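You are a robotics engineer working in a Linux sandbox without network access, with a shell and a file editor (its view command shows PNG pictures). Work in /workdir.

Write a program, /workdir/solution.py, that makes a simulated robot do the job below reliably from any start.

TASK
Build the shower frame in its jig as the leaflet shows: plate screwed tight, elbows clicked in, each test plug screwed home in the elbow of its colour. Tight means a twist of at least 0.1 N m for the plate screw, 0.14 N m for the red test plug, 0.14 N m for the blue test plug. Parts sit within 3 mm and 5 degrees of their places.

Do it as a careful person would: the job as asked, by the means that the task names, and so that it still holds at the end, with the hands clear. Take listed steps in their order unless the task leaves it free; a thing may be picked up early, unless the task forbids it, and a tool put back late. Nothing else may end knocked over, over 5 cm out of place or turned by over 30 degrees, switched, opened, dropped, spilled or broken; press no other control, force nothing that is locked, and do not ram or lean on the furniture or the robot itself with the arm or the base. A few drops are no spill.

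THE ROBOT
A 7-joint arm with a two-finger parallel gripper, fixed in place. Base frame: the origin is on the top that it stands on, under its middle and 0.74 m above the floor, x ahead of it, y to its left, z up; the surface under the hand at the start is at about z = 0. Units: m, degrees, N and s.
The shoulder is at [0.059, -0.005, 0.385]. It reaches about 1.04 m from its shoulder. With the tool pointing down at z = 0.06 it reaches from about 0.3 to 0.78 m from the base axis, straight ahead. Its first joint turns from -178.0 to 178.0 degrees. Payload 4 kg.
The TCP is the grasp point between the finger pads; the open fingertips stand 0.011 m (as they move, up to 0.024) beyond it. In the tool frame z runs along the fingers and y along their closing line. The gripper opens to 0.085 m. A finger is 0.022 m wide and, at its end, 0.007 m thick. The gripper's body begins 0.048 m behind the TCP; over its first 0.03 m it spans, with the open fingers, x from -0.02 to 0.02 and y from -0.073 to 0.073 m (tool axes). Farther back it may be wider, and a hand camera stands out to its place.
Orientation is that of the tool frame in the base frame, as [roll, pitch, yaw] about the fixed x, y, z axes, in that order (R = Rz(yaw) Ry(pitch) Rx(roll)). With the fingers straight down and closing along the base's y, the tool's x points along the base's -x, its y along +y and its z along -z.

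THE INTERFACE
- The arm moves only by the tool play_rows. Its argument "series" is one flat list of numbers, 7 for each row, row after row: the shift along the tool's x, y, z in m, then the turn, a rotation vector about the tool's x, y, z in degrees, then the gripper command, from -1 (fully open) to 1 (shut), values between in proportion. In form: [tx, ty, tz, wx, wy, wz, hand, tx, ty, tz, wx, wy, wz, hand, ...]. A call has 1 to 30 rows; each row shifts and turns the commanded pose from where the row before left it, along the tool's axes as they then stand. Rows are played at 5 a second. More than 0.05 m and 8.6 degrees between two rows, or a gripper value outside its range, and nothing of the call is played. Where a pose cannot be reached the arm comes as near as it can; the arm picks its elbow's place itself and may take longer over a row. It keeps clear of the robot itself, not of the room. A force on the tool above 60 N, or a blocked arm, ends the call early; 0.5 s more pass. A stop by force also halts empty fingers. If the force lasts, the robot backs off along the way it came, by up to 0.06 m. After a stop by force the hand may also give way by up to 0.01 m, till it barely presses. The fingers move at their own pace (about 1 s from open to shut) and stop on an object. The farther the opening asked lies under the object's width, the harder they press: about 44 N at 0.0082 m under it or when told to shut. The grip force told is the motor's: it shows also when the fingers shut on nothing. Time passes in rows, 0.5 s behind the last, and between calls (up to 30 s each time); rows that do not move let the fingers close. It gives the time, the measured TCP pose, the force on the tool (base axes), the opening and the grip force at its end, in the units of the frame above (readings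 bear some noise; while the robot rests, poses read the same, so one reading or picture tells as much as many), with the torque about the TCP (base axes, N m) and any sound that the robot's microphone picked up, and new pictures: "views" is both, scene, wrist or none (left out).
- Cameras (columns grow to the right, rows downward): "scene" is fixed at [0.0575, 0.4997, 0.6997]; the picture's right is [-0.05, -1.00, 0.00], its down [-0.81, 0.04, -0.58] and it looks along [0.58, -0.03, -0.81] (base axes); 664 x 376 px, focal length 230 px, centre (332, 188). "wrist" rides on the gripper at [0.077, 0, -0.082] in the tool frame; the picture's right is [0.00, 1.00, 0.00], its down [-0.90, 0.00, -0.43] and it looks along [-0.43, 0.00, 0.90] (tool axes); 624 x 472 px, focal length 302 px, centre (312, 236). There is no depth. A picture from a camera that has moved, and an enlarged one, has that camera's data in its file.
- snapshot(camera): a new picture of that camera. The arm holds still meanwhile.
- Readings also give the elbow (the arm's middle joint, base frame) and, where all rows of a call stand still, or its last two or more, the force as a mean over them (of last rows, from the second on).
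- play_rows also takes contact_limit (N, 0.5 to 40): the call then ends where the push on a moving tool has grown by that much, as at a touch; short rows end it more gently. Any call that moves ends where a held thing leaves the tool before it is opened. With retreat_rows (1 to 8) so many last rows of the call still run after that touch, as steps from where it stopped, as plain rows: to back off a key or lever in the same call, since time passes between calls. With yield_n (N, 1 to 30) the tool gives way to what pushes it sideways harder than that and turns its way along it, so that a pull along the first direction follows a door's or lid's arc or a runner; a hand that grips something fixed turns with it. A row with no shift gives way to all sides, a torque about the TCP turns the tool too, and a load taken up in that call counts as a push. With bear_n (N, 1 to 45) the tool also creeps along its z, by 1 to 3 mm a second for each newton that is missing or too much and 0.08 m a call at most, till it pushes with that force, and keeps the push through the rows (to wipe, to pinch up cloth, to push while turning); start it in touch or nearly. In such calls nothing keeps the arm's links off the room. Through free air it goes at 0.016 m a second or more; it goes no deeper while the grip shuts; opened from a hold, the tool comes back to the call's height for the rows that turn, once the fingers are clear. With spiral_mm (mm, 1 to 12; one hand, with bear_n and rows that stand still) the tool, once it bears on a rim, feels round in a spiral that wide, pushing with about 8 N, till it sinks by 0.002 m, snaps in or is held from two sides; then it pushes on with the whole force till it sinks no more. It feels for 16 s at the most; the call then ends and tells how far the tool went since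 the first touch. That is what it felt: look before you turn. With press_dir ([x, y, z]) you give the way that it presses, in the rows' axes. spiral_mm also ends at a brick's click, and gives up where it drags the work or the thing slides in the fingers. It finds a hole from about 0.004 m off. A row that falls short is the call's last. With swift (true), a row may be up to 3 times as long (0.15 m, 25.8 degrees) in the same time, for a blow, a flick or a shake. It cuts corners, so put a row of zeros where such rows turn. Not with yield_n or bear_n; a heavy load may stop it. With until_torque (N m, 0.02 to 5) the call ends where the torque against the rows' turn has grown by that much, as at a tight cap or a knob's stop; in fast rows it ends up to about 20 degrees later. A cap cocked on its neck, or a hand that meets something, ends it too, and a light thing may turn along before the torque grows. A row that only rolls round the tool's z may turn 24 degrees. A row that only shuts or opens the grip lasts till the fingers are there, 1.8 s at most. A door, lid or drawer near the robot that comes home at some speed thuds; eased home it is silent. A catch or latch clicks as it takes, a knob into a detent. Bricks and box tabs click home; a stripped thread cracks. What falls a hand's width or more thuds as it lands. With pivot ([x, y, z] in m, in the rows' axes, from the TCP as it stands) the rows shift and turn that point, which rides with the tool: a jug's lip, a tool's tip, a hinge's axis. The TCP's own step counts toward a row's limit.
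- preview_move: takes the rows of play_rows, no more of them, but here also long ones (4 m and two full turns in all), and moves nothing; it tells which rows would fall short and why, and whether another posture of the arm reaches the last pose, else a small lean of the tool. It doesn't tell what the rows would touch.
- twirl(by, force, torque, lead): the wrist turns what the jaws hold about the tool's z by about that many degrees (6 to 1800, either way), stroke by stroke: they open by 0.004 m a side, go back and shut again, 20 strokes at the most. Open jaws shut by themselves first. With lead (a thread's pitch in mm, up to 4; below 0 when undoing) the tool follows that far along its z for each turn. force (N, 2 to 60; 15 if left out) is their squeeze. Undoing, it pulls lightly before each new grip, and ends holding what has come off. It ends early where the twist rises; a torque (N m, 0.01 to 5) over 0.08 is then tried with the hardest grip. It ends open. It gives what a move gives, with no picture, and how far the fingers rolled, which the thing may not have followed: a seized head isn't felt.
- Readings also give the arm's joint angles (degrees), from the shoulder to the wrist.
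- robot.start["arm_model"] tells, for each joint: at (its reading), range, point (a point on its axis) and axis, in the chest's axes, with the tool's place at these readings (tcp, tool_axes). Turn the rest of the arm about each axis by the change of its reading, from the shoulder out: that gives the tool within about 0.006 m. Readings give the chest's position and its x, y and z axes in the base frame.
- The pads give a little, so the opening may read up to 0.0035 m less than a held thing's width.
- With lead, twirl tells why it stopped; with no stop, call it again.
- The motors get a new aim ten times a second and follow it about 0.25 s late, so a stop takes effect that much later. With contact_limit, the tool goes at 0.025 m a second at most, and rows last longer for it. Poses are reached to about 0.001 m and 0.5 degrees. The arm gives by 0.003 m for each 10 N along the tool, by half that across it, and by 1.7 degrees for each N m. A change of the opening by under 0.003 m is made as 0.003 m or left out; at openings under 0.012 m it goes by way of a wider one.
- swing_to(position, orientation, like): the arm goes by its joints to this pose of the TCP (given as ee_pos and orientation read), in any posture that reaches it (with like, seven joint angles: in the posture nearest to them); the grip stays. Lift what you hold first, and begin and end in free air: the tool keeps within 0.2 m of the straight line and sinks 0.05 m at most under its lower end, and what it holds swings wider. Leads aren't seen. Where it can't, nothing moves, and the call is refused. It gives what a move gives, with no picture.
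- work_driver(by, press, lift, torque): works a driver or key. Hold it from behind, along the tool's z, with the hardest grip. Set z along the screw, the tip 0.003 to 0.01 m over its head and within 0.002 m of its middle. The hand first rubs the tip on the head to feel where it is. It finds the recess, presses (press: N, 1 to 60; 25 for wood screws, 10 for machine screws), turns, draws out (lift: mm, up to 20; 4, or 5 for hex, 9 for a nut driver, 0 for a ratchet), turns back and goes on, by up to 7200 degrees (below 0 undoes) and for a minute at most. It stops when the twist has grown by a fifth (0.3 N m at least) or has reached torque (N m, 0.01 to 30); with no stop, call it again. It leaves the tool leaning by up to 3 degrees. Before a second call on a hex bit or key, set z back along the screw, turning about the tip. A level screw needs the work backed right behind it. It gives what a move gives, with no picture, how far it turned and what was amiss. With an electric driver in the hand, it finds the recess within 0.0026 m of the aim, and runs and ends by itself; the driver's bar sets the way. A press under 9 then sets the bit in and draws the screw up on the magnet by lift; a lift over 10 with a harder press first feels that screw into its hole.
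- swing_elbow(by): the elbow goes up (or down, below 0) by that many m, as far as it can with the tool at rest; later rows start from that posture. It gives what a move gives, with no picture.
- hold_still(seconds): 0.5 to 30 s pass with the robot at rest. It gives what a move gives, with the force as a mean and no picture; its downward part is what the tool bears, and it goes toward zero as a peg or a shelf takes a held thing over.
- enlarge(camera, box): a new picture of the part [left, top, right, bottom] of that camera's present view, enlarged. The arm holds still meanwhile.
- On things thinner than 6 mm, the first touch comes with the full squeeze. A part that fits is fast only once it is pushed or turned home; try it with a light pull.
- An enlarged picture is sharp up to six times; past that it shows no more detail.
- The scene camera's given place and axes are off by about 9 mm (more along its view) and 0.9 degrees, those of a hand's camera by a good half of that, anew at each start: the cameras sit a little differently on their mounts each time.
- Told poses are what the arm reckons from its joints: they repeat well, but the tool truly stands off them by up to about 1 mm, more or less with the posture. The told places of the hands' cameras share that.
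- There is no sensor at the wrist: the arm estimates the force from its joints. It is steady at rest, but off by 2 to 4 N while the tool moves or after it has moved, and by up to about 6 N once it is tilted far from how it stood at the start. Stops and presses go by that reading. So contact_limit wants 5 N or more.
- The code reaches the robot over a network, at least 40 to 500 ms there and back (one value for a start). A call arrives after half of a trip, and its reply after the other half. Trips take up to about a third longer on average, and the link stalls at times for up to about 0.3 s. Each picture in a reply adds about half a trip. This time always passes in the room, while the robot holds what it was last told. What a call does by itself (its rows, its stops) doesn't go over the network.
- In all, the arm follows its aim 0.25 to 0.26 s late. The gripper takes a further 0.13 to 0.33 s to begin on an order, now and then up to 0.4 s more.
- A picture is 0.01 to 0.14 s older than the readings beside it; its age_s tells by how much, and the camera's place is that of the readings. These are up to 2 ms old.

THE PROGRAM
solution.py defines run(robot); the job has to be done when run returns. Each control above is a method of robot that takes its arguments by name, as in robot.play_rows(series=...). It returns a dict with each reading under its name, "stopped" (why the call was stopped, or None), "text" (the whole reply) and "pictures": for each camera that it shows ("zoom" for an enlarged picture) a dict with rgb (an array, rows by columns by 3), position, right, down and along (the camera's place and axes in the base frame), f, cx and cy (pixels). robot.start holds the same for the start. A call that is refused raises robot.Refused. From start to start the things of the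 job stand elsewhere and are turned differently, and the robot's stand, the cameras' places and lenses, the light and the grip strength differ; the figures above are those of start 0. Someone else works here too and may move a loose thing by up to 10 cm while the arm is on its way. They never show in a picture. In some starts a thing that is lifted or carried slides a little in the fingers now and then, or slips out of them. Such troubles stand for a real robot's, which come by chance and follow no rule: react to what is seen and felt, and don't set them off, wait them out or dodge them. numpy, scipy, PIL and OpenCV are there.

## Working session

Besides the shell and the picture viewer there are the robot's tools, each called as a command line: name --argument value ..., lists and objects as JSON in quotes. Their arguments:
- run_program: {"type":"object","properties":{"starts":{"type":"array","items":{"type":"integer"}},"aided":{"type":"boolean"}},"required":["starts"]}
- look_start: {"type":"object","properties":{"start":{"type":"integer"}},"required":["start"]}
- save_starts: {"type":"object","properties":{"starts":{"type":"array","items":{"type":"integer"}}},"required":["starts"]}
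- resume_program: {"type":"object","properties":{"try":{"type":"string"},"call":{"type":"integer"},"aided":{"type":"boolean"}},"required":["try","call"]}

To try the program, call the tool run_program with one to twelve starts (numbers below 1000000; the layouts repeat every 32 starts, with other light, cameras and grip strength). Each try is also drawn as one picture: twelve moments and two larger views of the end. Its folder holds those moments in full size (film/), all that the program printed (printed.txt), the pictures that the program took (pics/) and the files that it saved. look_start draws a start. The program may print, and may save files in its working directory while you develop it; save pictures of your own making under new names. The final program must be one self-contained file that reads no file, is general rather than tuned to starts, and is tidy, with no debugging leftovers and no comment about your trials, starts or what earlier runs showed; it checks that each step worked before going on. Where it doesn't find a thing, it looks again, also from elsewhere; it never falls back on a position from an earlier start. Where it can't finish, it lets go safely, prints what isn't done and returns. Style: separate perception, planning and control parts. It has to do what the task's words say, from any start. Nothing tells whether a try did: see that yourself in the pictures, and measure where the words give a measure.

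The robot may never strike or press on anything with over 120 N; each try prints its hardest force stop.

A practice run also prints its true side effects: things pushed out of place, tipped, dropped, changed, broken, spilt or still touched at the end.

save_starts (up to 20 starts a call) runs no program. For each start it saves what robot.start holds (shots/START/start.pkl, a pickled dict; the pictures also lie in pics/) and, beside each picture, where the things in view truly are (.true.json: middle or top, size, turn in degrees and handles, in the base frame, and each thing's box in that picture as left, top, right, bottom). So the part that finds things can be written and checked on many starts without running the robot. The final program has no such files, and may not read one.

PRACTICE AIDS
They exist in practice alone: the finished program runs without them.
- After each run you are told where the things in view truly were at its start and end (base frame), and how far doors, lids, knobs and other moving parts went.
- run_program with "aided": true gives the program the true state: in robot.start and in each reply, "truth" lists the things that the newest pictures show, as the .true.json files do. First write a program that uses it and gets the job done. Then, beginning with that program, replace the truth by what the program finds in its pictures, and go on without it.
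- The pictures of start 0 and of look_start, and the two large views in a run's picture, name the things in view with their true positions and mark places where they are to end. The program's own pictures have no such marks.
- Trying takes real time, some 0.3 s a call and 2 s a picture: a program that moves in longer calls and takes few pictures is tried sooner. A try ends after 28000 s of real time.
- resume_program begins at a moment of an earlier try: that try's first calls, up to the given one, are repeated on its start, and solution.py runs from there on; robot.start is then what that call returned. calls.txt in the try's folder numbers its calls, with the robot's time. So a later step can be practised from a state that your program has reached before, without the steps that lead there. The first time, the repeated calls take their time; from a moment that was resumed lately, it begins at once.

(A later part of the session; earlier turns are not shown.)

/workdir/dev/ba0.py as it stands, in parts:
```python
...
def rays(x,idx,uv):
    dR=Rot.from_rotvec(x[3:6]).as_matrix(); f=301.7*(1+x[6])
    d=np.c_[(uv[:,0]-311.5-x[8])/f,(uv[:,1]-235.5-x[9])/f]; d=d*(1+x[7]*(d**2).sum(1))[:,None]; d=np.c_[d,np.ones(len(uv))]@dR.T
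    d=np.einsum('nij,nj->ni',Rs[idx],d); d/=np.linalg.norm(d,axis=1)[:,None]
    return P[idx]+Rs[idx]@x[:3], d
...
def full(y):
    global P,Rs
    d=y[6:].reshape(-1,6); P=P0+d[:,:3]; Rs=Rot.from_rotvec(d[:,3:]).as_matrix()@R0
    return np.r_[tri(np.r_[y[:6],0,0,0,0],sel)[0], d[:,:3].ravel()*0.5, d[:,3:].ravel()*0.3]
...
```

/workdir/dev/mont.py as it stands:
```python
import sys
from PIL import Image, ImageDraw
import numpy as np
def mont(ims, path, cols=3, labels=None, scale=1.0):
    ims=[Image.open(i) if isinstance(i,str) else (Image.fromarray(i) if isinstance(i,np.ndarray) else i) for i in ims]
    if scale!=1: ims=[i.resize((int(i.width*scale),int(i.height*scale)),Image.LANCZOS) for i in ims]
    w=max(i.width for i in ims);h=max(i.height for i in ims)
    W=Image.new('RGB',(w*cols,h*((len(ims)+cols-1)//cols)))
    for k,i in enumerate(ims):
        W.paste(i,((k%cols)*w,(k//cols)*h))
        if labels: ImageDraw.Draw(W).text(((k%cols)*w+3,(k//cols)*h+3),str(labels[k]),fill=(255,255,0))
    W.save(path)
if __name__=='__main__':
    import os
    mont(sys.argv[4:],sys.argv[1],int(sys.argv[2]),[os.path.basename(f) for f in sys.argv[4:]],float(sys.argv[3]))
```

View /tmp/a.png

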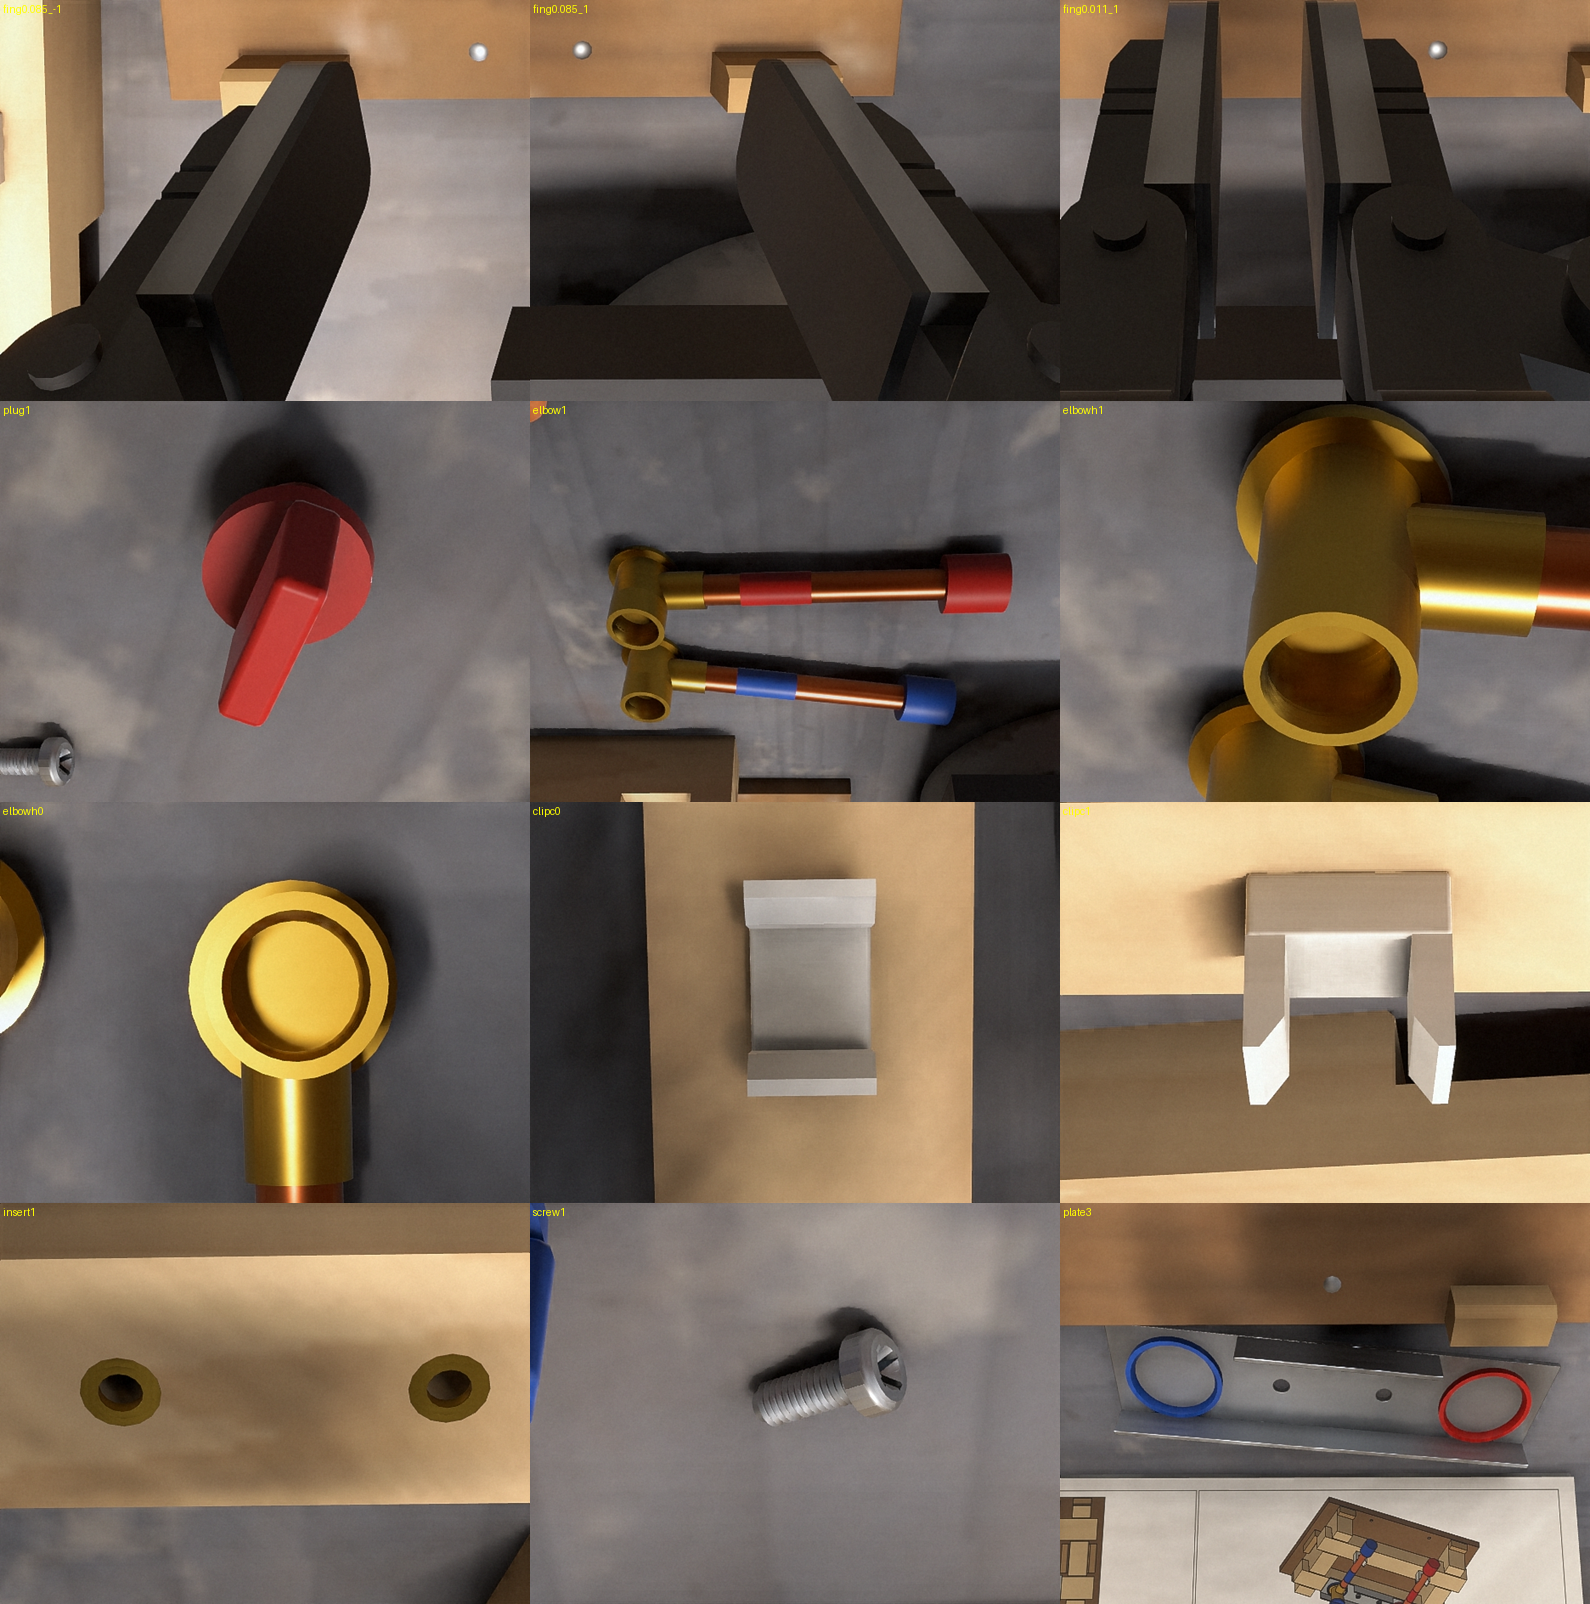

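```bash
mkdir -p /workdir/src && cd /workdir/src && cat > 10_geometry.py <<'EOF'
import itertools

import cv2
import numpy as np
from scipy import ndimage
from scipy.optimize import least_squares
from scipy.spatial.transform import Rotation

MM = 0.001
EX, EY, EZ = np.eye(3)


class Trouble(Exception):
    """A step did not work out; the message tells what was seen or felt."""


# =============================================================================
# Geometry: poses are 4 x 4 matrices, lengths in metres, angles in degrees
# =============================================================================

def shift(x=0.0, y=0.0, z=0.0):
    pose = np.eye(4)
    pose[:3, 3] = x, y, z
    return pose


def turn(axis, degrees):
    pose = np.eye(4)
    pose[:3, :3] = cv2.Rodrigues(np.asarray(axis, float) * np.radians(degrees))[0]
    return pose


def twist(six):
    """Pose from a shift and a rotation vector in radians."""
    pose = shift(*six[:3])
    pose[:3, :3] = cv2.Rodrigues(np.array(six[3:6], float))[0]
    return pose


def flat(x, y, z, yaw):
    return shift(x, y, z) @ turn(EZ, yaw)


def inv(pose):
    out = np.eye(4)
    out[:3, :3] = pose[:3, :3].T
    out[:3, 3] = -pose[:3, :3].T @ pose[:3, 3]
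    return out


def apply(pose, points):
    return np.asarray(points, float) @ pose[:3, :3].T + pose[:3, 3]


def rotvec(matrix):
    return Rotation.from_matrix(matrix[:3, :3]).as_rotvec()


def unit(v):
    return v / np.maximum(np.linalg.norm(v, axis=-1, keepdims=True), 1e-12)


def wrap(degrees, period=360.0):
    return (degrees + period / 2) % period - period / 2


def heading(v):
    return float(np.degrees(np.arctan2(v[1], v[0])))


def angle_between(a, b):
    return float(np.degrees(np.arccos(np.clip(unit(a) @ unit(b), -1, 1))))


def gap(a, b):
    """Distance and angle between two poses."""
    return (float(np.linalg.norm(a[:3, 3] - b[:3, 3])),
            float(np.degrees(np.linalg.norm(rotvec(inv(a) @ b)))))


def blend(a, b, share):
    out = a @ twist([0, 0, 0, *(share * rotvec(inv(a) @ b))])
    out[:3, 3] = a[:3, 3] + share * (b[:3, 3] - a[:3, 3])
    return out


def tool_down(position, yaw):
    """Fingers straight down, the camera's side of the hand towards the heading yaw."""
    return flat(*position, yaw) @ turn(EX, 180)


class Shape:
    """A rigid thing, given in millimetres: edges that show in pictures and convex solids."""

    def __init__(self, spacing=3.0):
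        self.spacing = spacing
        self.points, self.tangents = np.zeros((0, 3)), np.zeros((0, 3))
        self.rods, self.solids, self.corners = [], [], []

    def line(self, a, b, spacing=None):
        a, b = np.array(a, float), np.array(b, float)
        count = max(1, int(np.linalg.norm(b - a) / (spacing or self.spacing)))
        share = (np.arange(count)[:, None] + 0.5) / count
        return self._edges(a + share * (b - a), np.tile(unit(b - a), (count, 1)))

    def loop(self, corners, spacing=None):
        for a, b in zip(corners, np.roll(corners, -1, axis=0)):
            self.line(a, b, spacing)
        return self

    def circle(self, centre, radius, axis=2, spacing=None):
        count = max(12, int(2 * np.pi * radius / (spacing or self.spacing)))
        out = self._ring(count, axis)
        return self._edges(np.array(centre) + radius * out, np.cross(np.eye(3)[axis], out))

    def prism(self, outline, axis, low, high, edges=True, solid=True):
        """An outline in the two other axes, drawn out along the given one."""
        ends = [np.insert(np.array(outline, float), axis, end, axis=1) for end in (low, high)]
        if edges:
            self.loop(ends[0]).loop(ends[1])
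            for a, b in zip(*ends):
                self.line(a, b)
        if solid:
            normals = unit(np.cross(np.roll(ends[0], -1, axis=0) - ends[0], np.eye(3)[axis]))
            normals *= np.sign(np.sum(normals * (ends[0] - ends[0].mean(0)), axis=1))[:, None]
            offsets = np.r_[np.sum(normals * ends[0], axis=1), high, -low]
            self.solids.append((np.vstack([normals, np.eye(3)[axis], -np.eye(3)[axis]]), offsets * MM))
            self.corners.append(np.vstack(ends) * MM)
        return self

    def box(self, x, y, z, edges=True):
        outline = [(x[0], y[0]), (x[1], y[0]), (x[1], y[1]), (x[0], y[1])]
        return self.prism(outline, 2, min(z), max(z), edges)

    def rod(self, centre, radius, axis, low, high, rims=(0, 1), solid=True):
        """A cylinder along an axis, round the centre given in the two other axes."""
        ends = [np.insert(np.array(centre, float), axis, end) for end in (low, high)]
        for i in rims:
            self.circle(ends[i], radius, axis)
        count = max(1, int((high - low) / self.spacing))
        share = (np.arange(count)[:, None] + 0.5) / count
        self.rods.append(((ends[0] + share * (ends[1] - ends[0])) * MM, np.eye(3)[axis], radius * MM))
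        if solid:
            outline = np.delete(self._ring(12, axis), axis, axis=1) * radius + centre
            self.prism(outline, axis, low, high, edges=False)
        return self

    def outline_from(self, eye):
        """Edge points and their tangents, with the flanks of the cylinders as seen from eye."""
        points, tangents = [self.points], [self.tangents]
        for spine, axis, radius in self.rods:
            to_eye = eye - spine[0]
            to_eye = to_eye - axis * (to_eye @ axis)
            near = radius / max(np.linalg.norm(to_eye), 1e-9)
            if near < 0.8:
                for side in (-1, 1):
                    out = near * unit(to_eye) + side * np.sqrt(1 - near ** 2) * np.cross(axis, unit(to_eye))
                    points.append(spine + radius * out)
                    tangents.append(np.tile(axis, (len(spine), 1)))
        return np.vstack(points), np.vstack(tangents)

    def hides(self, eye, points, grow=-0.25 * MM):
        """Which points lie behind or in the shape as seen from eye (all in the shape's axes)."""
        hidden = np.zeros(len(points), bool)
        for normals, offsets in self.solids:
            rate = (points - eye) @ normals.T
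            rate[np.abs(rate) < 1e-12] = 1e-12
            share = (offsets + grow - normals @ eye) / rate
            enter = np.where(rate < 0, share, 0).max(1)
            hidden |= enter < np.where(rate > 0, share, 1).min(1).clip(max=1)
        return hidden

    def distance(self, points):
        """About how far each point lies outside the shape (below zero: inside)."""
        return np.min([(points @ normals.T - offsets).max(1) for normals, offsets in self.solids], axis=0)

    def bounds(self):
        corners = np.vstack(self.corners)
        return corners.min(0), corners.max(0)

    def _edges(self, points, tangents):
        self.points = np.vstack([self.points, points * MM])
        self.tangents = np.vstack([self.tangents, tangents])
        return self

    @staticmethod
    def _ring(count, axis):
        angles = np.arange(count) * 2 * np.pi / count
        return np.insert(np.c_[np.cos(angles), np.sin(angles)], axis, 0, axis=1)
EOF
cat > /workdir/dev/p0.py <<'EOF'
exec(open('/workdir/src/10_geometry.py').read())
import pickle, time
from mont import mont
np.set_printoptions(suppress=True,linewidth=170,precision=3)
NOMINAL = shift(0.077,0,-0.082) @ turn(EZ,90) @ turn(EX,-25.5)
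class View:
    def __init__(s,pic,tool,opening,mount):
        s.rgb=pic['rgb']; s.f=pic['f']; s.c=np.array([pic['cx'],pic['cy']])-0.5; s.tool=tool; s.opening=opening; s.mount=mount
        s.tone=cv2.GaussianBlur(np.sqrt(s.rgb.astype(np.float32)+10),(0,0),0.7)
    @property
    def pose(s): return s.tool@s.mount[0]
    def project(s,X):
        c=apply(inv(s.pose),X); return c[:,:2]/c[:,2:]*s.f+s.c, c[:,2]
    def rays(s,uv):
        return unit(np.c_[(np.array(uv)-s.c)/s.f,np.ones(len(uv))]@s.pose[:3,:3].T)
    def at(s,uv,z):
        d=s.rays(uv); e=s.pose[:3,3]; return e+d*((z-e[2])/d[:,2:])
def calibrate(views,zw=0.0):
    sift=cv2.SIFT_create(1500,contrastThreshold=0.012,enable_precise_upscale=True); F=[]
    for v in views:
        g=cv2.cvtColor(v.rgb,cv2.COLOR_RGB2GRAY); m=np.full(g.shape,255,np.uint8); m[280:,:220]=0; m[280:,420:]=0; m[440:]=0
        k,d=sift.detectAndCompute(g,m); F.append((np.c_[(np.array([x.pt for x in k])-v.c)/v.f,np.ones(len(k))],d))
    M=[]
    for i,j in itertools.combinations(range(len(views)),2):
        for m,n in cv2.BFMatcher().knnMatch(F[i][1],F[j][1],k=2):
            if m.distance<0.72*n.distance: M.append((i,j,*F[i][0][m.queryIdx],*F[j][0][m.trainIdx]))
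    M=np.array(M); T=np.array([v.tool for v in views])
    def tri(x,M):
        C=T@NOMINAL@twist(x); A=C[M[:,0].astype(int)]; B=C[M[:,1].astype(int)]
        a,b=A[:,:3,3],B[:,:3,3]; da=unit(np.einsum('nij,nj->ni',A[:,:3,:3],M[:,2:5])); db=unit(np.einsum('nij,nj->ni',B[:,:3,:3],M[:,5:8]))
        n=np.cross(da,db); s=np.linalg.norm(n,axis=1); n/=s[:,None]
        return np.sum((b-a)*n,1), a+da*(np.sum(np.cross(b-a,db)*n,1)/s)[:,None], s
    e,X,s=tri(np.zeros(6),M); M=M[(abs(e)<0.03)&(s>0.15)&(abs(X[:,2]-0.1)<0.2)]
    r=least_squares(lambda x:tri(x,M)[0],np.zeros(6),loss='cauchy',f_scale=0.0007,x_scale=0.01)
    e,X,s=tri(r.x,M); z=X[abs(e)<0.001,2]
    print('cal',len(M),r.x[:3]*1000,np.degrees(r.x[3:]),np.median(abs(e))*1000,'z',np.median(z[abs(z)<0.004])*1000)
    return NOMINAL@twist(r.x),X[abs(e)<0.001]
def edge_peaks(v,uv,nrm,reach):
    d=np.arange(-reach-2,reach+2.1,1.0,dtype=np.float32); tan=np.c_[-nrm[:,1],nrm[:,0]]
    prof=0
    for t in (-1.5,0,1.5):
        m=(uv[:,None]+t*tan[:,None]+d[None,:,None]*nrm[:,None]).astype(np.float32)
        prof=prof+cv2.remap(v.tone,m[...,0],m[...,1],cv2.INTER_LINEAR,borderMode=cv2.BORDER_REPLICATE)/3
    g=np.linalg.norm(prof[:,2:]-prof[:,:-2],axis=2)
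    l,c,r=g[:,:-2],g[:,1:-1],g[:,2:]
    pk=(c>l)&(c>=r); off=d[2:-2]+0.5*(l-r)/np.where(pk,l-2*c+r,-1)*pk
    return off, pk*c**2/(c**2+0.6**2)
def visible(shape,pose,v,hand=None):
    eye=apply(inv(pose),v.pose[:3,3]); P,T=shape.outline_from(eye)
    uv,z=v.project(apply(pose,P)); ok=(z>0.02)&(uv[:,0]>3)&(uv[:,0]<620)&(uv[:,1]>3)&(uv[:,1]<468)&~shape.hides(eye,P)
    if hand is not None: ok&=~hand.hides(v.mount[0][:3,3],apply(inv(v.tool)@pose,P),0.002)
    return ok,P,T
def crude_hand(w):
    h=Shape(); w=w*500; tip=24-13*(w/42.5)**2
    for s in (-1,1):
        h.box((-11,11),(s*w,s*(w+8)),(tip-40,tip)).box((-14,14),(s*w,s*(w+18)),(-50,tip-8)).box((-20,20),(s*w,s*75),(-80,-25))
    return h.box((-20,20),(-73,73),(-80,-48))
def fit_params(make,pose,x0,views,reaches=(3,1.5,0.8,0.5),free=(0,1,2,5),verbose=True,fixed=()):
    names=list(x0); x=np.r_[np.zeros(6),[x0[n] for n in names]]; prior=x.copy()
    P_=lambda x: pose@twist(np.r_[x[:3]*MM,np.radians(x[3:6])])
    cols=list(free)+[6+i for i,n in enumerate(names) if n not in fixed]
    for reach in reaches:
        sh=make(**dict(zip(names,x[6:]))); alts=[]
        for c in cols:
            for eps in (1e-4,-1e-4):
                y=x.copy(); y[c]+=eps; s2=make(**dict(zip(names,y[6:])))
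                if len(s2.points)==len(sh.points) and [len(r[0]) for r in s2.rods]==[len(r[0]) for r in sh.rods]: break
            alts.append((s2,P_(y),eps))
        Js,Os,Ws=[],[],[]
        for v in views:
            ok,P,T=visible(sh,P_(x),v,crude_hand(v.opening))
            if ok.sum()<3: continue
            uv,z=v.project(apply(P_(x),P[ok])); t=unit(v.project(apply(P_(x),P[ok]+1e-4*T[ok]))[0]-uv); n=np.c_[t[:,1],-t[:,0]]
            mm=z/v.f*1000
            J=np.array([np.sum((v.project(apply(p2,s2.outline_from(apply(inv(p2),v.pose[:3,3]))[0][ok]))[0]-uv)*n,1)/eps for s2,p2,eps in alts]).T*mm[:,None]
            off,w=edge_peaks(v,uv,n,40); Js.append(J); Os.append(off*mm[:,None]); Ws.append(w)
        J,O,W=np.vstack(Js),np.vstack(Os),np.vstack(Ws); d=np.zeros(len(cols))
        for it in range(10):
            r=O-(J@d)[:,None]; k=W*np.exp(-0.5*(r/(reach*0.7))**2); best=k.argmax(1); i=np.arange(len(k)); w=k[i,best]; o=O[i,best]
            H=J.T@(J*w[:,None])+0.02*np.eye(len(cols)); d=np.linalg.solve(H,J.T@(w*o)+0.02*(prior-x)[cols])
        x[cols]+=d
    if verbose:
        sd=0.3*np.sqrt(np.diag(np.linalg.inv(H)))
        p=P_(x); print('pose',p[:3,3]*1000,round(heading(p[:3,0]),2),x[3:5],'support',round(w.mean(),2),len(w),'rms',np.sqrt(np.sum(w*(o-J@d)**2)/w.sum()).round(2))
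        print('   '+', '.join(f'{names[c-6]}={x[c]:.2f}'+('?' if s>0.3 else '') for c,s in zip(cols,sd) if c>=6))
    return P_(x),dict(zip(names,x[6:]))
def overlay(v,items):
    im=np.ascontiguousarray(v.rgb.copy())
    for sh,pose in items:
        ok,P,T=visible(sh,pose,v)
        if ok.any():
            for p in v.project(apply(pose,P[ok]))[0]:
                im[int(round(p[1])),int(round(p[0]))]=(0,255,0); im[int(round(p[1])),int(round(p[0]))+1]=(0,255,0)
    return im
def load(path):
    o=pickle.load(open(path,'rb')); mount=[NOMINAL]; V={}
    for k,(pic,p,R,w) in o.items():
        T=shift(*p); T[:3,:3]=R; V[k]=View(pic,T,w,mount)
    return V,mount
EOF
cd /workdir/dev; cat > m1.py <<'EOF'
from p0 import *
V,mount=load('../runs/007_start0/shots.pkl')
mount[0],X=calibrate([V[k] for k in V if k.startswith('cal')]+[V['fing0.085']])
pickle.dump(mount[0],open('mount0.pkl','wb'))
sel=lambda *p:[V[k] for k in V if k.startswith(p)]
def stud(L=110,W=19,H=63,c=60,n=23.2,D=47,ch=2,cz=2):
    o=[(-L,0),(L,0),(L,H)]
    for m in (c,-c): o+=[(m+n+ch,H),(m+n,H-cz),(m+n,D),(m-n,D),(m-n,H-cz),(m-n-ch,H)]
    s=Shape().prism(o+[(-L,H)],1,-W,W,solid=False).box((-L,L),(-W,W),(0,D),False)
    for x in ((-L,-c-n-ch),(-c+n+ch,c-n-ch),(c+n+ch,L)): s.box(x,(-W,W),(0,H),False)
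    return s
def nog(L=170,W=22.5,H=32,c=135,n=20,D=16,ix=25,r1=6,r2=3.3):
    o=[(-L,H),(L,H),(L,0)]
    for m in (c,-c): o+=[(m+n,0),(m+n,D),(m-n,D),(m-n,0)]
    s=Shape().prism(o+[(-L,0)],1,-W,W,solid=False).box((-L,L),(-W,W),(D,H),False)
    for x in ((-L,-c-n),(-c+n,c-n),(c+n,L)): s.box(x,(-W,W),(0,H),False)
    if r1:
      for m in (-ix,ix): s.circle((m,0,H),r1,2,1).circle((m,0,H),r2,2,1)
    return s
def clipn(L=170,W=22.5,H=32,c=135,n=20,D=16,cx=75,ow=13,iw=8,tw=11,cy=8,b=41,k=52,top=57):
    s=nog(L,W,H,c,n,D,0,0,0); s.spacing=1.5
    for m in (-cx,cx):
        s.prism([(m-ow,H),(m+ow,H),(m+ow,top),(m+tw,top),(m+iw,k),(m+iw,b),(m-iw,b),(m-iw,k),(m-tw,top),(m-ow,top)],1,-cy,cy,solid=False).box((m-ow,m+ow),(-cy,cy),(H,b),False)
        for q in (-1,1): s.prism([(m+q*ow,H),(m+q*ow,top),(m+q*tw,top),(m+q*iw,k),(m+q*iw,H)],1,-cy,cy,edges=False)
    return s
def jig(X=125,Y=183,T=12,c=135,g=20,bw=14,bl=30,bh=26,ch=4,cz=5,ex=111,el=19,ew=14,dx=107,dy=70,dr=4):
    s=Shape(4).box((-X,X),(-Y,Y),(0,T))
    for m in (-c,c):
        for q in (-1,1):
            s.prism([(m+q*g,T),(m+q*g,bh-cz),(m+q*(g+ch),bh),(m+q*(g+bw),bh),(m+q*(g+bw),T)],0,-bl,bl)
            s.prism([(q*ex,T),(q*ex,bh-cz),(q*(ex+ch),bh),(q*(ex+ew),bh),(q*(ex+ew),T)],1,m-el,m+el)
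    for a in (-1,1):
        for b in (-1,1): s.circle((a*dx,b*dy,T),dr,2,2)
    return s
def plate(L=104,W=26,T=2,H=19,ft=2,sl=47,hx=25,hr=4,rx=75,r1=19.5,r2=22.5,rh=7):
    s=Shape(2).box((-L,L),(-W,W),(0,T)).box((-L,L),(W-ft,W),(T,H)).box((-sl,sl),(-W,-W+ft),(T,H))
    for q in (-1,1): s.circle((q*hx,0,T),hr,2,1).circle((q*rx,0,rh),r1,2).circle((q*rx,0,rh),r2,2).circle((q*rx,0,T),r1,2).circle((q*rx,0,T),r2,2)
    return s
def block(L=36,W=16,H=14,hx=20,hr=3.3):
    return Shape(2).box((-L,L),(-W,W),(0,H)).circle((hx,0,H),hr,2,1).circle((-hx,0,H),hr,2,1)
def elbow(fr=18,fh=3,br=13.5,H=40,ir=10.5,pz=16.5,nr=9.5,nl=32,pr=7.5,s0=50,s1=85,c0=150,c1=180,cr=14):
    s=Shape(1.5).rod((0,0),fr,2,0,fh).rod((0,0),br,2,fh,H,(1,)).circle((0,0,H),ir)
    return s.rod((0,pz),nr,0,br,nl,(1,)).rod((0,pz),pr,0,nl,c0,()).circle((s0,0,pz),pr,0).circle((s1,0,pz),pr,0).rod((0,pz),cr,0,c0,c1)
def plug(sr=10,sh=12,fr=16,fh=16,L=17,W=5,H=37):
    return Shape(1.5).rod((0,0),sr,2,0,sh,(0,)).rod((0,0),fr,2,sh,fh).box((-L,L),(-W,W),(fh,H))
import inspect
R={}
def go(name,f,pose,views,**k):
    x0={n:p.default for n,p in inspect.signature(f).parameters.items()}; print(name)
    p,x=fit_params(f,pose,x0,views,**k); R[name]=(f(**x),p); return p,x
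if __name__=='__main__':
    go('stud',stud,flat(.274,.603,0,-19),sel('stud','drilled'),fixed=('H',))
    go('drilled',nog,flat(.423,.498,0,1),sel('drilled','insert','clip0','clip1','stud'),fixed=('H',))
    go('clip',clipn,flat(.234,.396,0,174),sel('clip','jigL','drilled'),fixed=('H',))
    print(V['jigL0'].at([(312,236)],0.012))
    go('jig',jig,flat(.298,.16,0,0),sel('jig','cal','plate'),reaches=(8,5,3,1.5,0.8,0.5),free=(0,1,5))
    go('plate',plate,flat(.467,.235,0,-97),sel('plate'),free=(0,1,5))
    go('block',block,flat(.47,.04,0,90),sel('block'),reaches=(8,5,3,1.5,0.8,0.5),free=(0,1,5))
    go('elbow',elbow,flat(.206,-.218,0,2)@shift(.081)@turn(EZ,180),sel('elbow'),free=(0,1,4,5))
    go('plug',plug,flat(.39,-.211,0,-92),sel('plug'),free=(0,1,5))
    ks=['stud1','clip1','clipc1','jigL1','plate1','block1','elbow1','elbowh2','plug1']
    mont([overlay(V[k],R.values()) for k in ks],'/tmp/a.png',3,ks)
EOF
python3 m1.py
```

```text
cal 563 [-0.362  1.998 -2.894] [-0.179 -0.608  0.601] 0.41219961351177115 z 0.6086781242251593
stud
pose [273.586 603.135   0.462] -19.03 [0. 0.] support 0.56 1059 rms 0.22
   L=110.19, W=19.10, c=60.35, n=22.89, D=47.04, ch=1.08, cz=2.41
drilled
pose [422.542 496.057   1.512] 0.16 [0. 0.] support 0.64 1379 rms 0.23
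   L=169.03, W=22.49, c=134.15, n=19.14, D=15.62, ix=24.84, r1=5.74, r2=5.74
clip
pose [234.06  396.566   0.599] 173.8 [0. 0.] support 0.57 4334 rms 0.24
   L=169.97, W=22.57, c=135.04, n=19.37, D=15.65, cx=74.97, ow=12.91, iw=7.99, tw=12.91, cy=8.02, b=40.86, k=51.89, top=57.41
[[0.298 0.298 0.012]]
jig
pose [295.738 165.16    0.   ] -0.41 [0. 0.] support 0.47 8786 rms 0.25
   X=127.64, Y=181.77, T=15.06, c=135.14, g=19.93, bw=16.32, bl=30.22, bh=33.15, ch=-1.66, cz=4.64, ex=110.96, el=19.14, ew=15.25, dx=109.62, dy=69.52, dr=2.02
plate
pose [466.905 235.191   0.   ] -97.23 [0. 0.] support 0.53 4636 rms 0.25
   L=103.43, W=25.89, T=3.32, H=19.15, ft=2.06, sl=45.32, hx=24.99, hr=3.90, rx=74.94, r1=18.85, r2=22.07, rh=7.15
block
pose [470.246  39.727   0.   ] 89.62 [0. 0.] support 0.31 734 rms 0.23
   L=39.90, W=7.42, H=15.04, hx=19.05, hr=7.86
elbow
pose [ 286.545 -216.731    0.   ] -178.65 [0.   0.05] support 0.69 2038 rms 0.21
   fr=18.05, fh=3.76, br=13.73, H=39.99, ir=11.10, pz=13.88, nr=8.98, nl=32.00, pr=7.54, s0=49.98, s1=85.18, c0=150.22, c1=180.25, cr=13.94
plug
pose [ 388.938 -212.178    0.   ] -92.83 [0. 0.] support 0.7 432 rms 0.22
   sr=7.64, sh=12.39, fr=16.03, fh=16.62, L=16.50, W=4.73, H=37.38
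```

View /tmp/a.png

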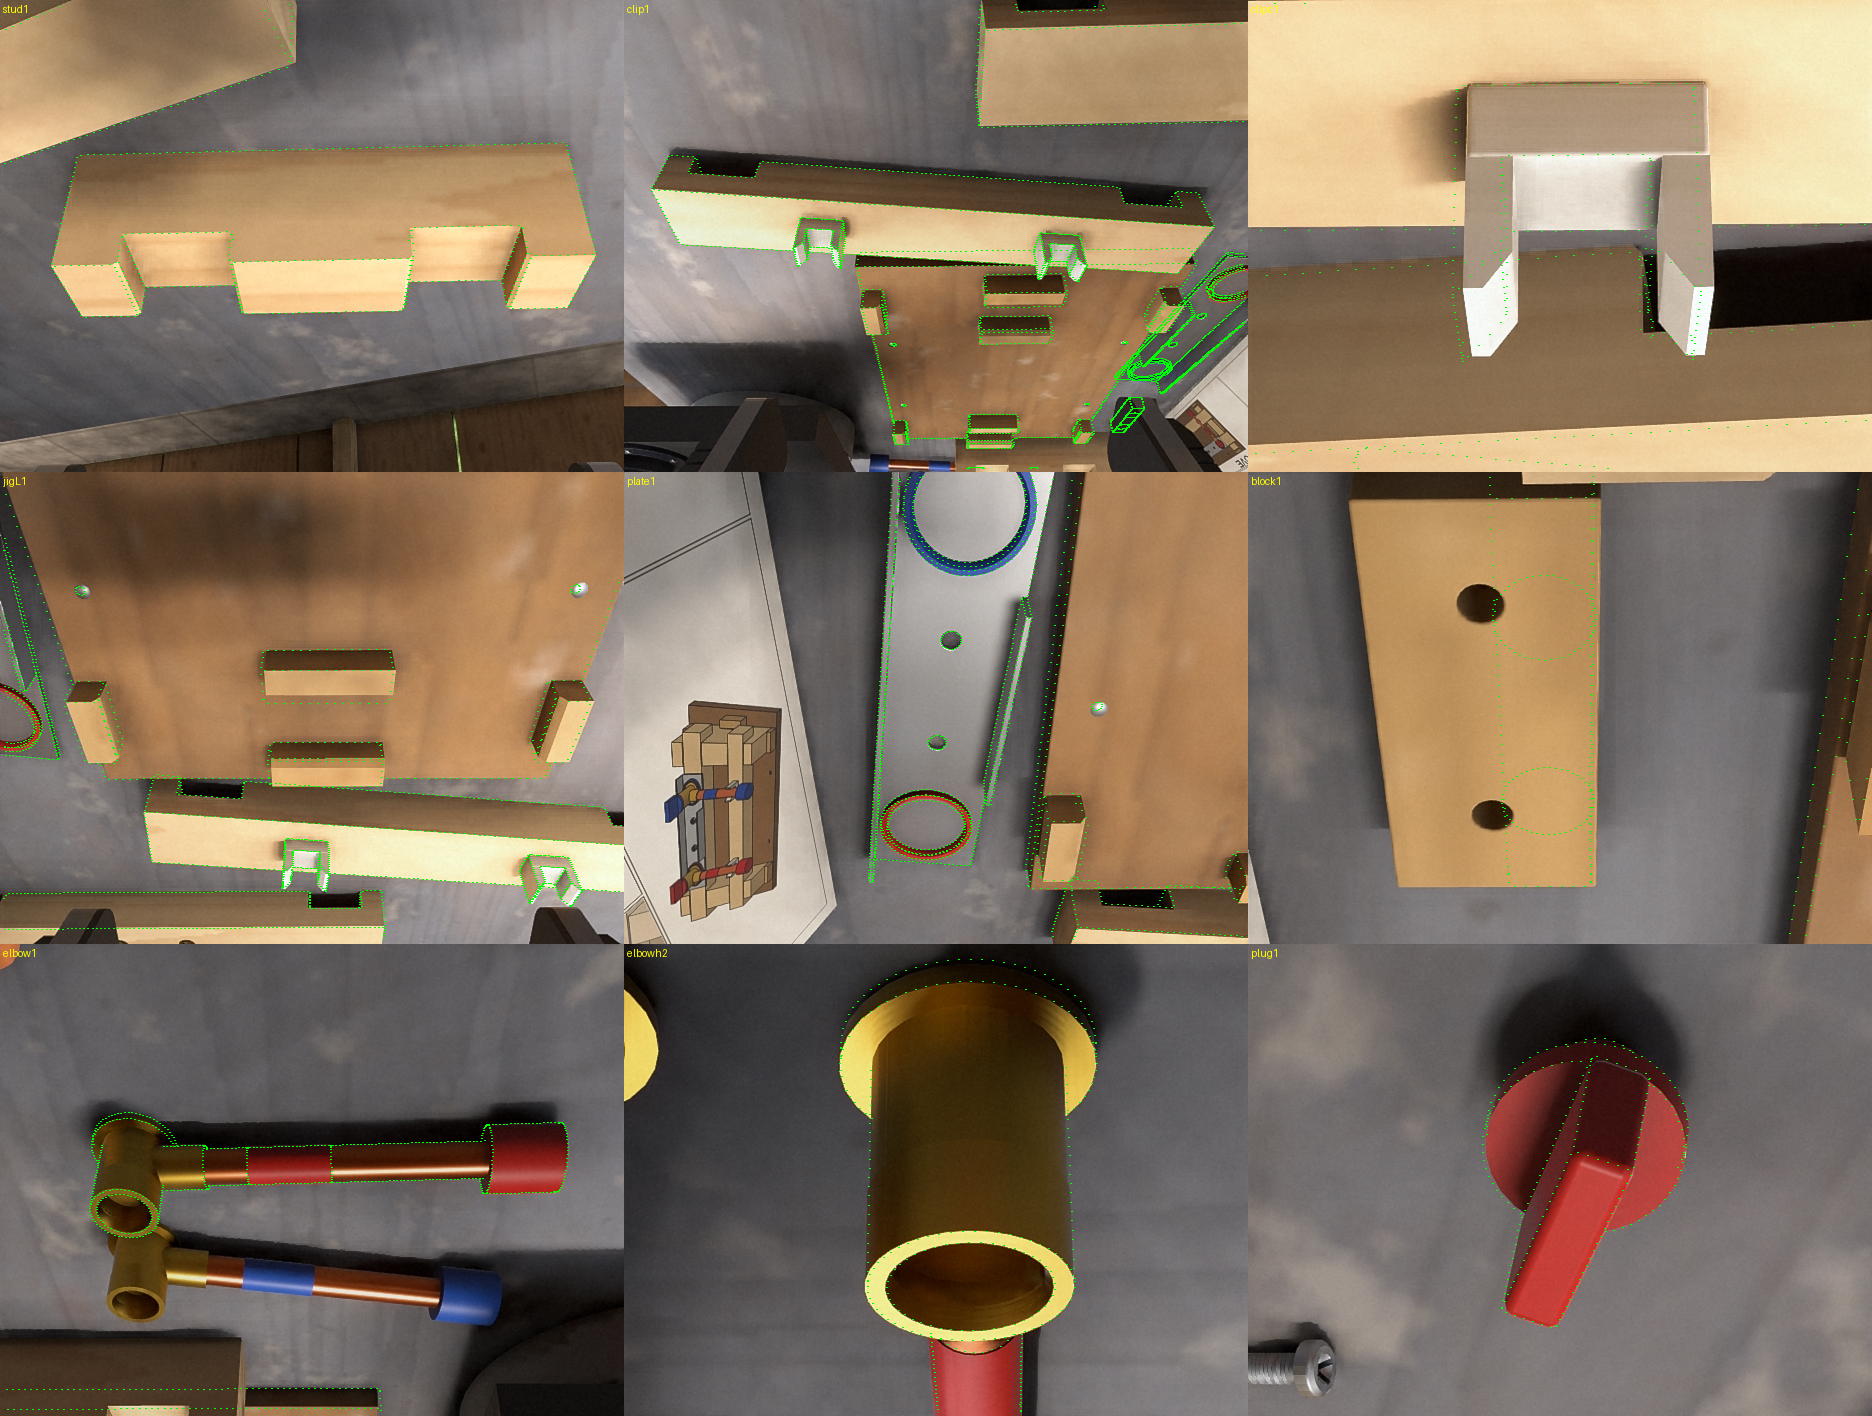

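```bash
cd /workdir/dev; cat > m2.py <<'EOF'
from p0 import *
import p0
V,mount=load('../runs/007_start0/shots.pkl')
o,f=pickle.load(open('../runs/006_start0/shots.pkl','rb'))
S=[]
for pic,p,R,q in o:
    T=shift(*p); T[:3,:3]=R; S.append(View(pic,T,0.085,mount))
mount[0],X=calibrate(S)
m2,_=calibrate(S+[V[k] for k in V if k.startswith('cal')])
mount[0]=m2
p0.crude_hand=lambda w: None
def pads(w):
    def f(tip=24-13*(w/85)**2.6,hw=11,gapw=w/2,rub=1.5,th=7,Ln=37.5,rr=5):
        s=Shape(0.7)
        for q in (-1,1):
            y=q*gapw
            s.line((-hw,y,tip-30),(-hw,y,tip-rr-1),0.7).line((-hw+rr+1,y,tip),(hw-rr-1,y,tip),0.7)
            s.line((hw,y+q*rub,tip-35),(hw,y+q*rub,tip-rr-1)).line((hw,y+q*th,tip-33),(hw,y+q*th,tip-rr-1)).line((hw,y+q*2.5,tip-Ln),(hw,y+q*6.5,tip-Ln),0.3)
        return s
    return f
import inspect
ims=[]
for w in (0.085,0.05,0.03):
    vs=[V[f'fing{w}_{s}'] for s in (-1,1)]; f=pads(vs[0].opening*1000); print(w,vs[0].opening)
    x0={n:p.default for n,p in inspect.signature(f).parameters.items()}
    p,x=fit_params(f,vs[0].tool,x0,vs,reaches=(2,1,0.5,0.3,0.15),free=(0,1,2,5),fixed=('rr','hw','gapw','tip'))
    d=inv(vs[0].tool)@p; print('   in tool',d[:3,3]*1000,np.degrees(rotvec(d)),'tip',x['tip'])
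    ims+=[overlay(v,[(f(**x),p)]) for v in vs]
mont(ims[:2]+ims[4:5],'/tmp/a.png',3,None,0.8)
EOF
python3 m2.py
```

```text
cal 2926 [-1.567  1.255 -2.598] [-0.261 -0.4    0.228] 0.4712658735764321 z -0.026402467180108857
cal 5977 [-1.464  1.527 -2.754] [-0.234 -0.407  0.24 ] 0.4867383355934415 z 0.17179211974355235
0.085 0.0851
pose [247.372 159.754 233.53 ] -0.08 [0. 0.] support 0.95 280 rms 0.01
   rub=1.51, th=6.52, Ln=37.46
   in tool [ 0.28   0.246 -0.369] [-0.    -0.    -0.021] tip 10.960197859707122
0.05 0.0503
pose [247.317 159.746 232.849] -0.11 [0. 0.] support 0.96 280 rms 0.01
   rub=1.56, th=6.59, Ln=37.51
   in tool [0.074 0.253 0.177] [0.    0.    0.011] tip 20.676995674484438
0.03 0.0304
pose [247.184 159.74  232.34 ] -0.13 [0. 0.] support 0.96 307 rms 0.01
   rub=1.60, th=6.64, Ln=37.50?
   in tool [-0.189  0.26   0.632] [ 0.    -0.     0.029] tip 23.102725216345096
```

View /tmp/a.png

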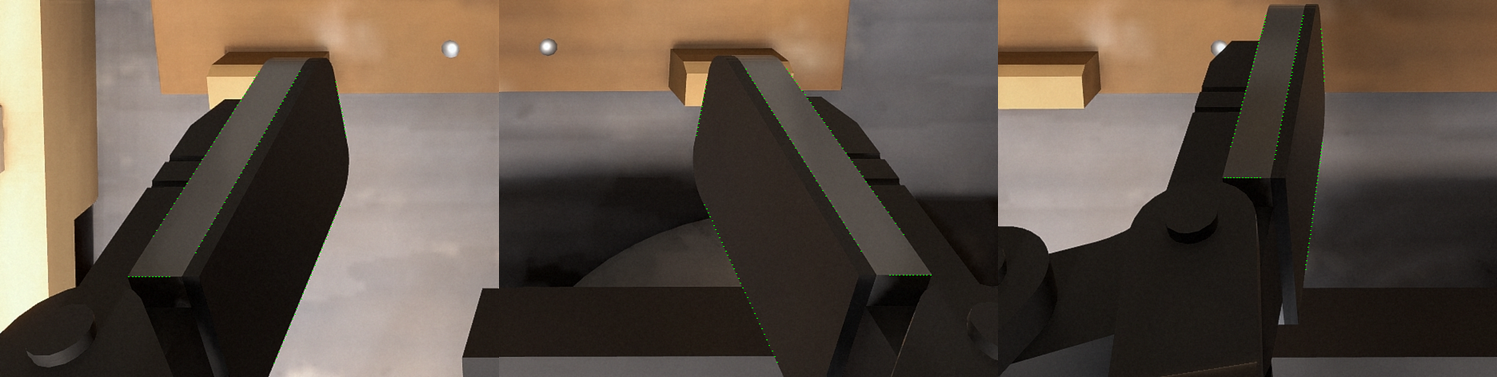

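```bash
cd /workdir/dev; cat > m3.py <<'EOF'
from m1 import *
mount[0]=shift(-0.28e-3,-0.25e-3,0.37e-3)@NOMINAL@twist(np.r_[np.array([-1.464,1.527,-2.754])*MM,np.radians([-0.234,-0.407,0.24])])
def G(name,f,pose,views,over={},**k):
    x0={n:p.default for n,p in inspect.signature(f).parameters.items()}; x0.update(over); print(name)
    p,x=fit_params(f,pose,x0,views,**k); R[name]=(f(**x),p); return p,x
G('jig',jig,flat(.297,.165,0,-0.4),sel('jig','plate','block','clip1'),dict(X=127,Y=182,T=15,bw=15,bh=33,ch=5,cz=8,ew=15,dx=110,dr=3.5),reaches=(2,1.5,1,0.8,0.5),free=(0,1,5))
G('block',block,flat(.479,.04,0,90),sel('block','jigR3'),dict(L=40,W=16,H=15,hx=22),reaches=(3,2,1.5,0.8,0.5),free=(0,1,5))
G('stud',stud,flat(.274,.603,0,-19),sel('stud'),dict(n=23,ch=2,cz=3),fixed=('H',),reaches=(1.5,0.8,0.5,0.3))
G('drilled',nog,flat(.423,.498,0,1),sel('drilled','insert','clip0'),dict(n=19.5),fixed=('H',),reaches=(1.5,0.8,0.5,0.3))
G('insert',lambda ix=25,r1=6,r2=3.3:Shape(1).circle((ix,0,32),r1).circle((-ix,0,32),r1).circle((ix,0,32),r2).circle((-ix,0,32),r2),flat(.423,.498,0,1),sel('insert'),reaches=(1.5,0.8,0.5,0.3))
G('clip',clipn,flat(.234,.396,0,174),sel('clipc1'),dict(n=19.5),fixed=('H','L','W','c','n','D','cx'),free=(0,1,2),reaches=(1.5,0.8,0.5,0.3))
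G('plate',plate,flat(.467,.235,0,-97),sel('plate'),dict(T=3,sl=45,r1=19,r2=22),free=(0,1,5),reaches=(1.5,0.8,0.5,0.3))
G('elbow',elbow,flat(.206,-.218,0,2)@shift(.081)@turn(EZ,180),sel('elbow'),dict(pz=14,ir=11,nr=9,fh=4),free=(0,1,5),reaches=(1.5,0.8,0.5,0.3))
def screw(hr=5.5,hh=4.3,sr=2.9,L=16,ch=1.0,tr=4.5):
    return Shape(0.5).rod((0,0),hr,2,0,hh-ch).circle((0,0,hh),tr).rod((0,0),sr,2,-L,0,(0,))
for yaw in (-22,68,158,-112): pass
v=V['screw0']; 
ks=['jigR3','jigL1','block1']
mont([overlay(V[k],R.values()) for k in ks]+[V['screw0'].rgb,V['plug0'].rgb,overlay(V['stud2'],R.values())],'/tmp/a.png',3,None,0.9)
o,f=pickle.load(open('../runs/006_start0/shots.pkl','rb')); S=[]
for pic,p,R_,q in o:
    T=shift(*p); T[:3,:3]=R_; S.append(View(pic,T,0.085,mount))
pickle.dump(mount[0],open('mount0.pkl','wb'))
ims=[]
gx,gy=np.meshgrid(np.arange(0.95,-0.35,-0.002),np.arange(0.95,-0.75,-0.002),indexing='ij')
st=[]
for v in S:
    uv,z=v.project(np.c_[gx.ravel(),gy.ravel(),0*gx.ravel()]); uv=uv.reshape(gx.shape+(2,)).astype(np.float32)
    im=cv2.remap(v.rgb,uv[...,0],uv[...,1],1).astype(float); bad=(z.reshape(gx.shape)<0.1)|(uv[...,0]<0)|(uv[...,0]>623)|(uv[...,1]<0)|(uv[...,1]>440)|((uv[...,1]>280)&(abs(uv[...,0]-318)>95)); im[bad]=np.nan; st.append(im)
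im=np.nan_to_num(np.nanmedian(st,0)).astype(np.uint8).copy()
for x in np.arange(-0.3,0.95,0.1):
    for y in np.arange(-0.7,0.95,0.1): cv2.circle(im,(int(round((0.95-y)/0.002)),int(round((0.95-x)/0.002))),3 if abs(x)+abs(y)<0.01 else 1,(255,0,255),-1)
mont([im],'/tmp/b.png',1)
EOF
python3 m3.py 2>&1 | grep -v -i "warn\|nanmed"
```

```text
cal 563 [-0.362  1.998 -2.894] [-0.179 -0.608  0.601] 0.41219961351177115 z 0.6086781242251593
jig
pose [295.594 165.088   0.   ] -0.04 [0. 0.] support 0.66 4583 rms 0.2
   X=127.61, Y=181.69, T=14.87, c=135.06, g=19.80, bw=16.21, bl=30.01, bh=33.18, ch=2.86, cz=4.35, ex=110.75, el=19.02, ew=15.22, dx=109.05, dy=70.41, dr=2.44
block
pose [480.434  39.831   0.   ] 89.96 [0. 0.] support 0.88 587 rms 0.13
   L=39.86, W=17.92, H=15.02, hx=21.96, hr=3.51
stud
pose [274.312 603.464  -0.026] -18.59 [0. 0.] support 0.81 723 rms 0.06
   L=110.09, W=19.11, c=60.03, n=22.97, D=46.99, ch=1.48, cz=1.62
drilled
Traceback (most recent call last):
  File "/workdir/dev/m3.py", line 9, in <module>
    G('drilled',nog,flat(.423,.498,0,1),sel('drilled','insert','clip0'),dict(n=19.5),fixed=('H',),reaches=(1.5,0.8,0.5,0.3))
    ~^^^^^^^^^^^^^^^^^^^^^^^^^^^^^^^^^^^^^^^^^^^^^^^^^^^^^^^^^^^^^^^^^^^^^^^^^^^^^^^^^^^^^^^^^^^^^^^^^^^^^^^^^^^^^^^^^^^^^^^
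  File "/workdir/dev/m3.py", line 5, in G
    p,x=fit_params(f,pose,x0,views,**k); R[name]=(f(**x),p); return p,x
        ~~~~~~~~~~^^^^^^^^^^^^^^^^^^^^^
  File "/workdir/dev/p0.py", line 75, in fit_params
    J=np.array([np.sum((v.project(apply(p2,s2.outline_from(apply(inv(p2),v.pose[:3,3]))[0][ok]))[0]-uv)*n,1)/eps for s2,p2,eps in alts]).T*mm[:,None]
                                           ~~~~~~~~~~~~~~~~~~~~~~~~~~~~~~~~~~~~~~~~~~~~~~~^^^^
IndexError: boolean index did not match indexed array along axis 0; size of axis is 822 but size of corresponding boolean axis is 826
```

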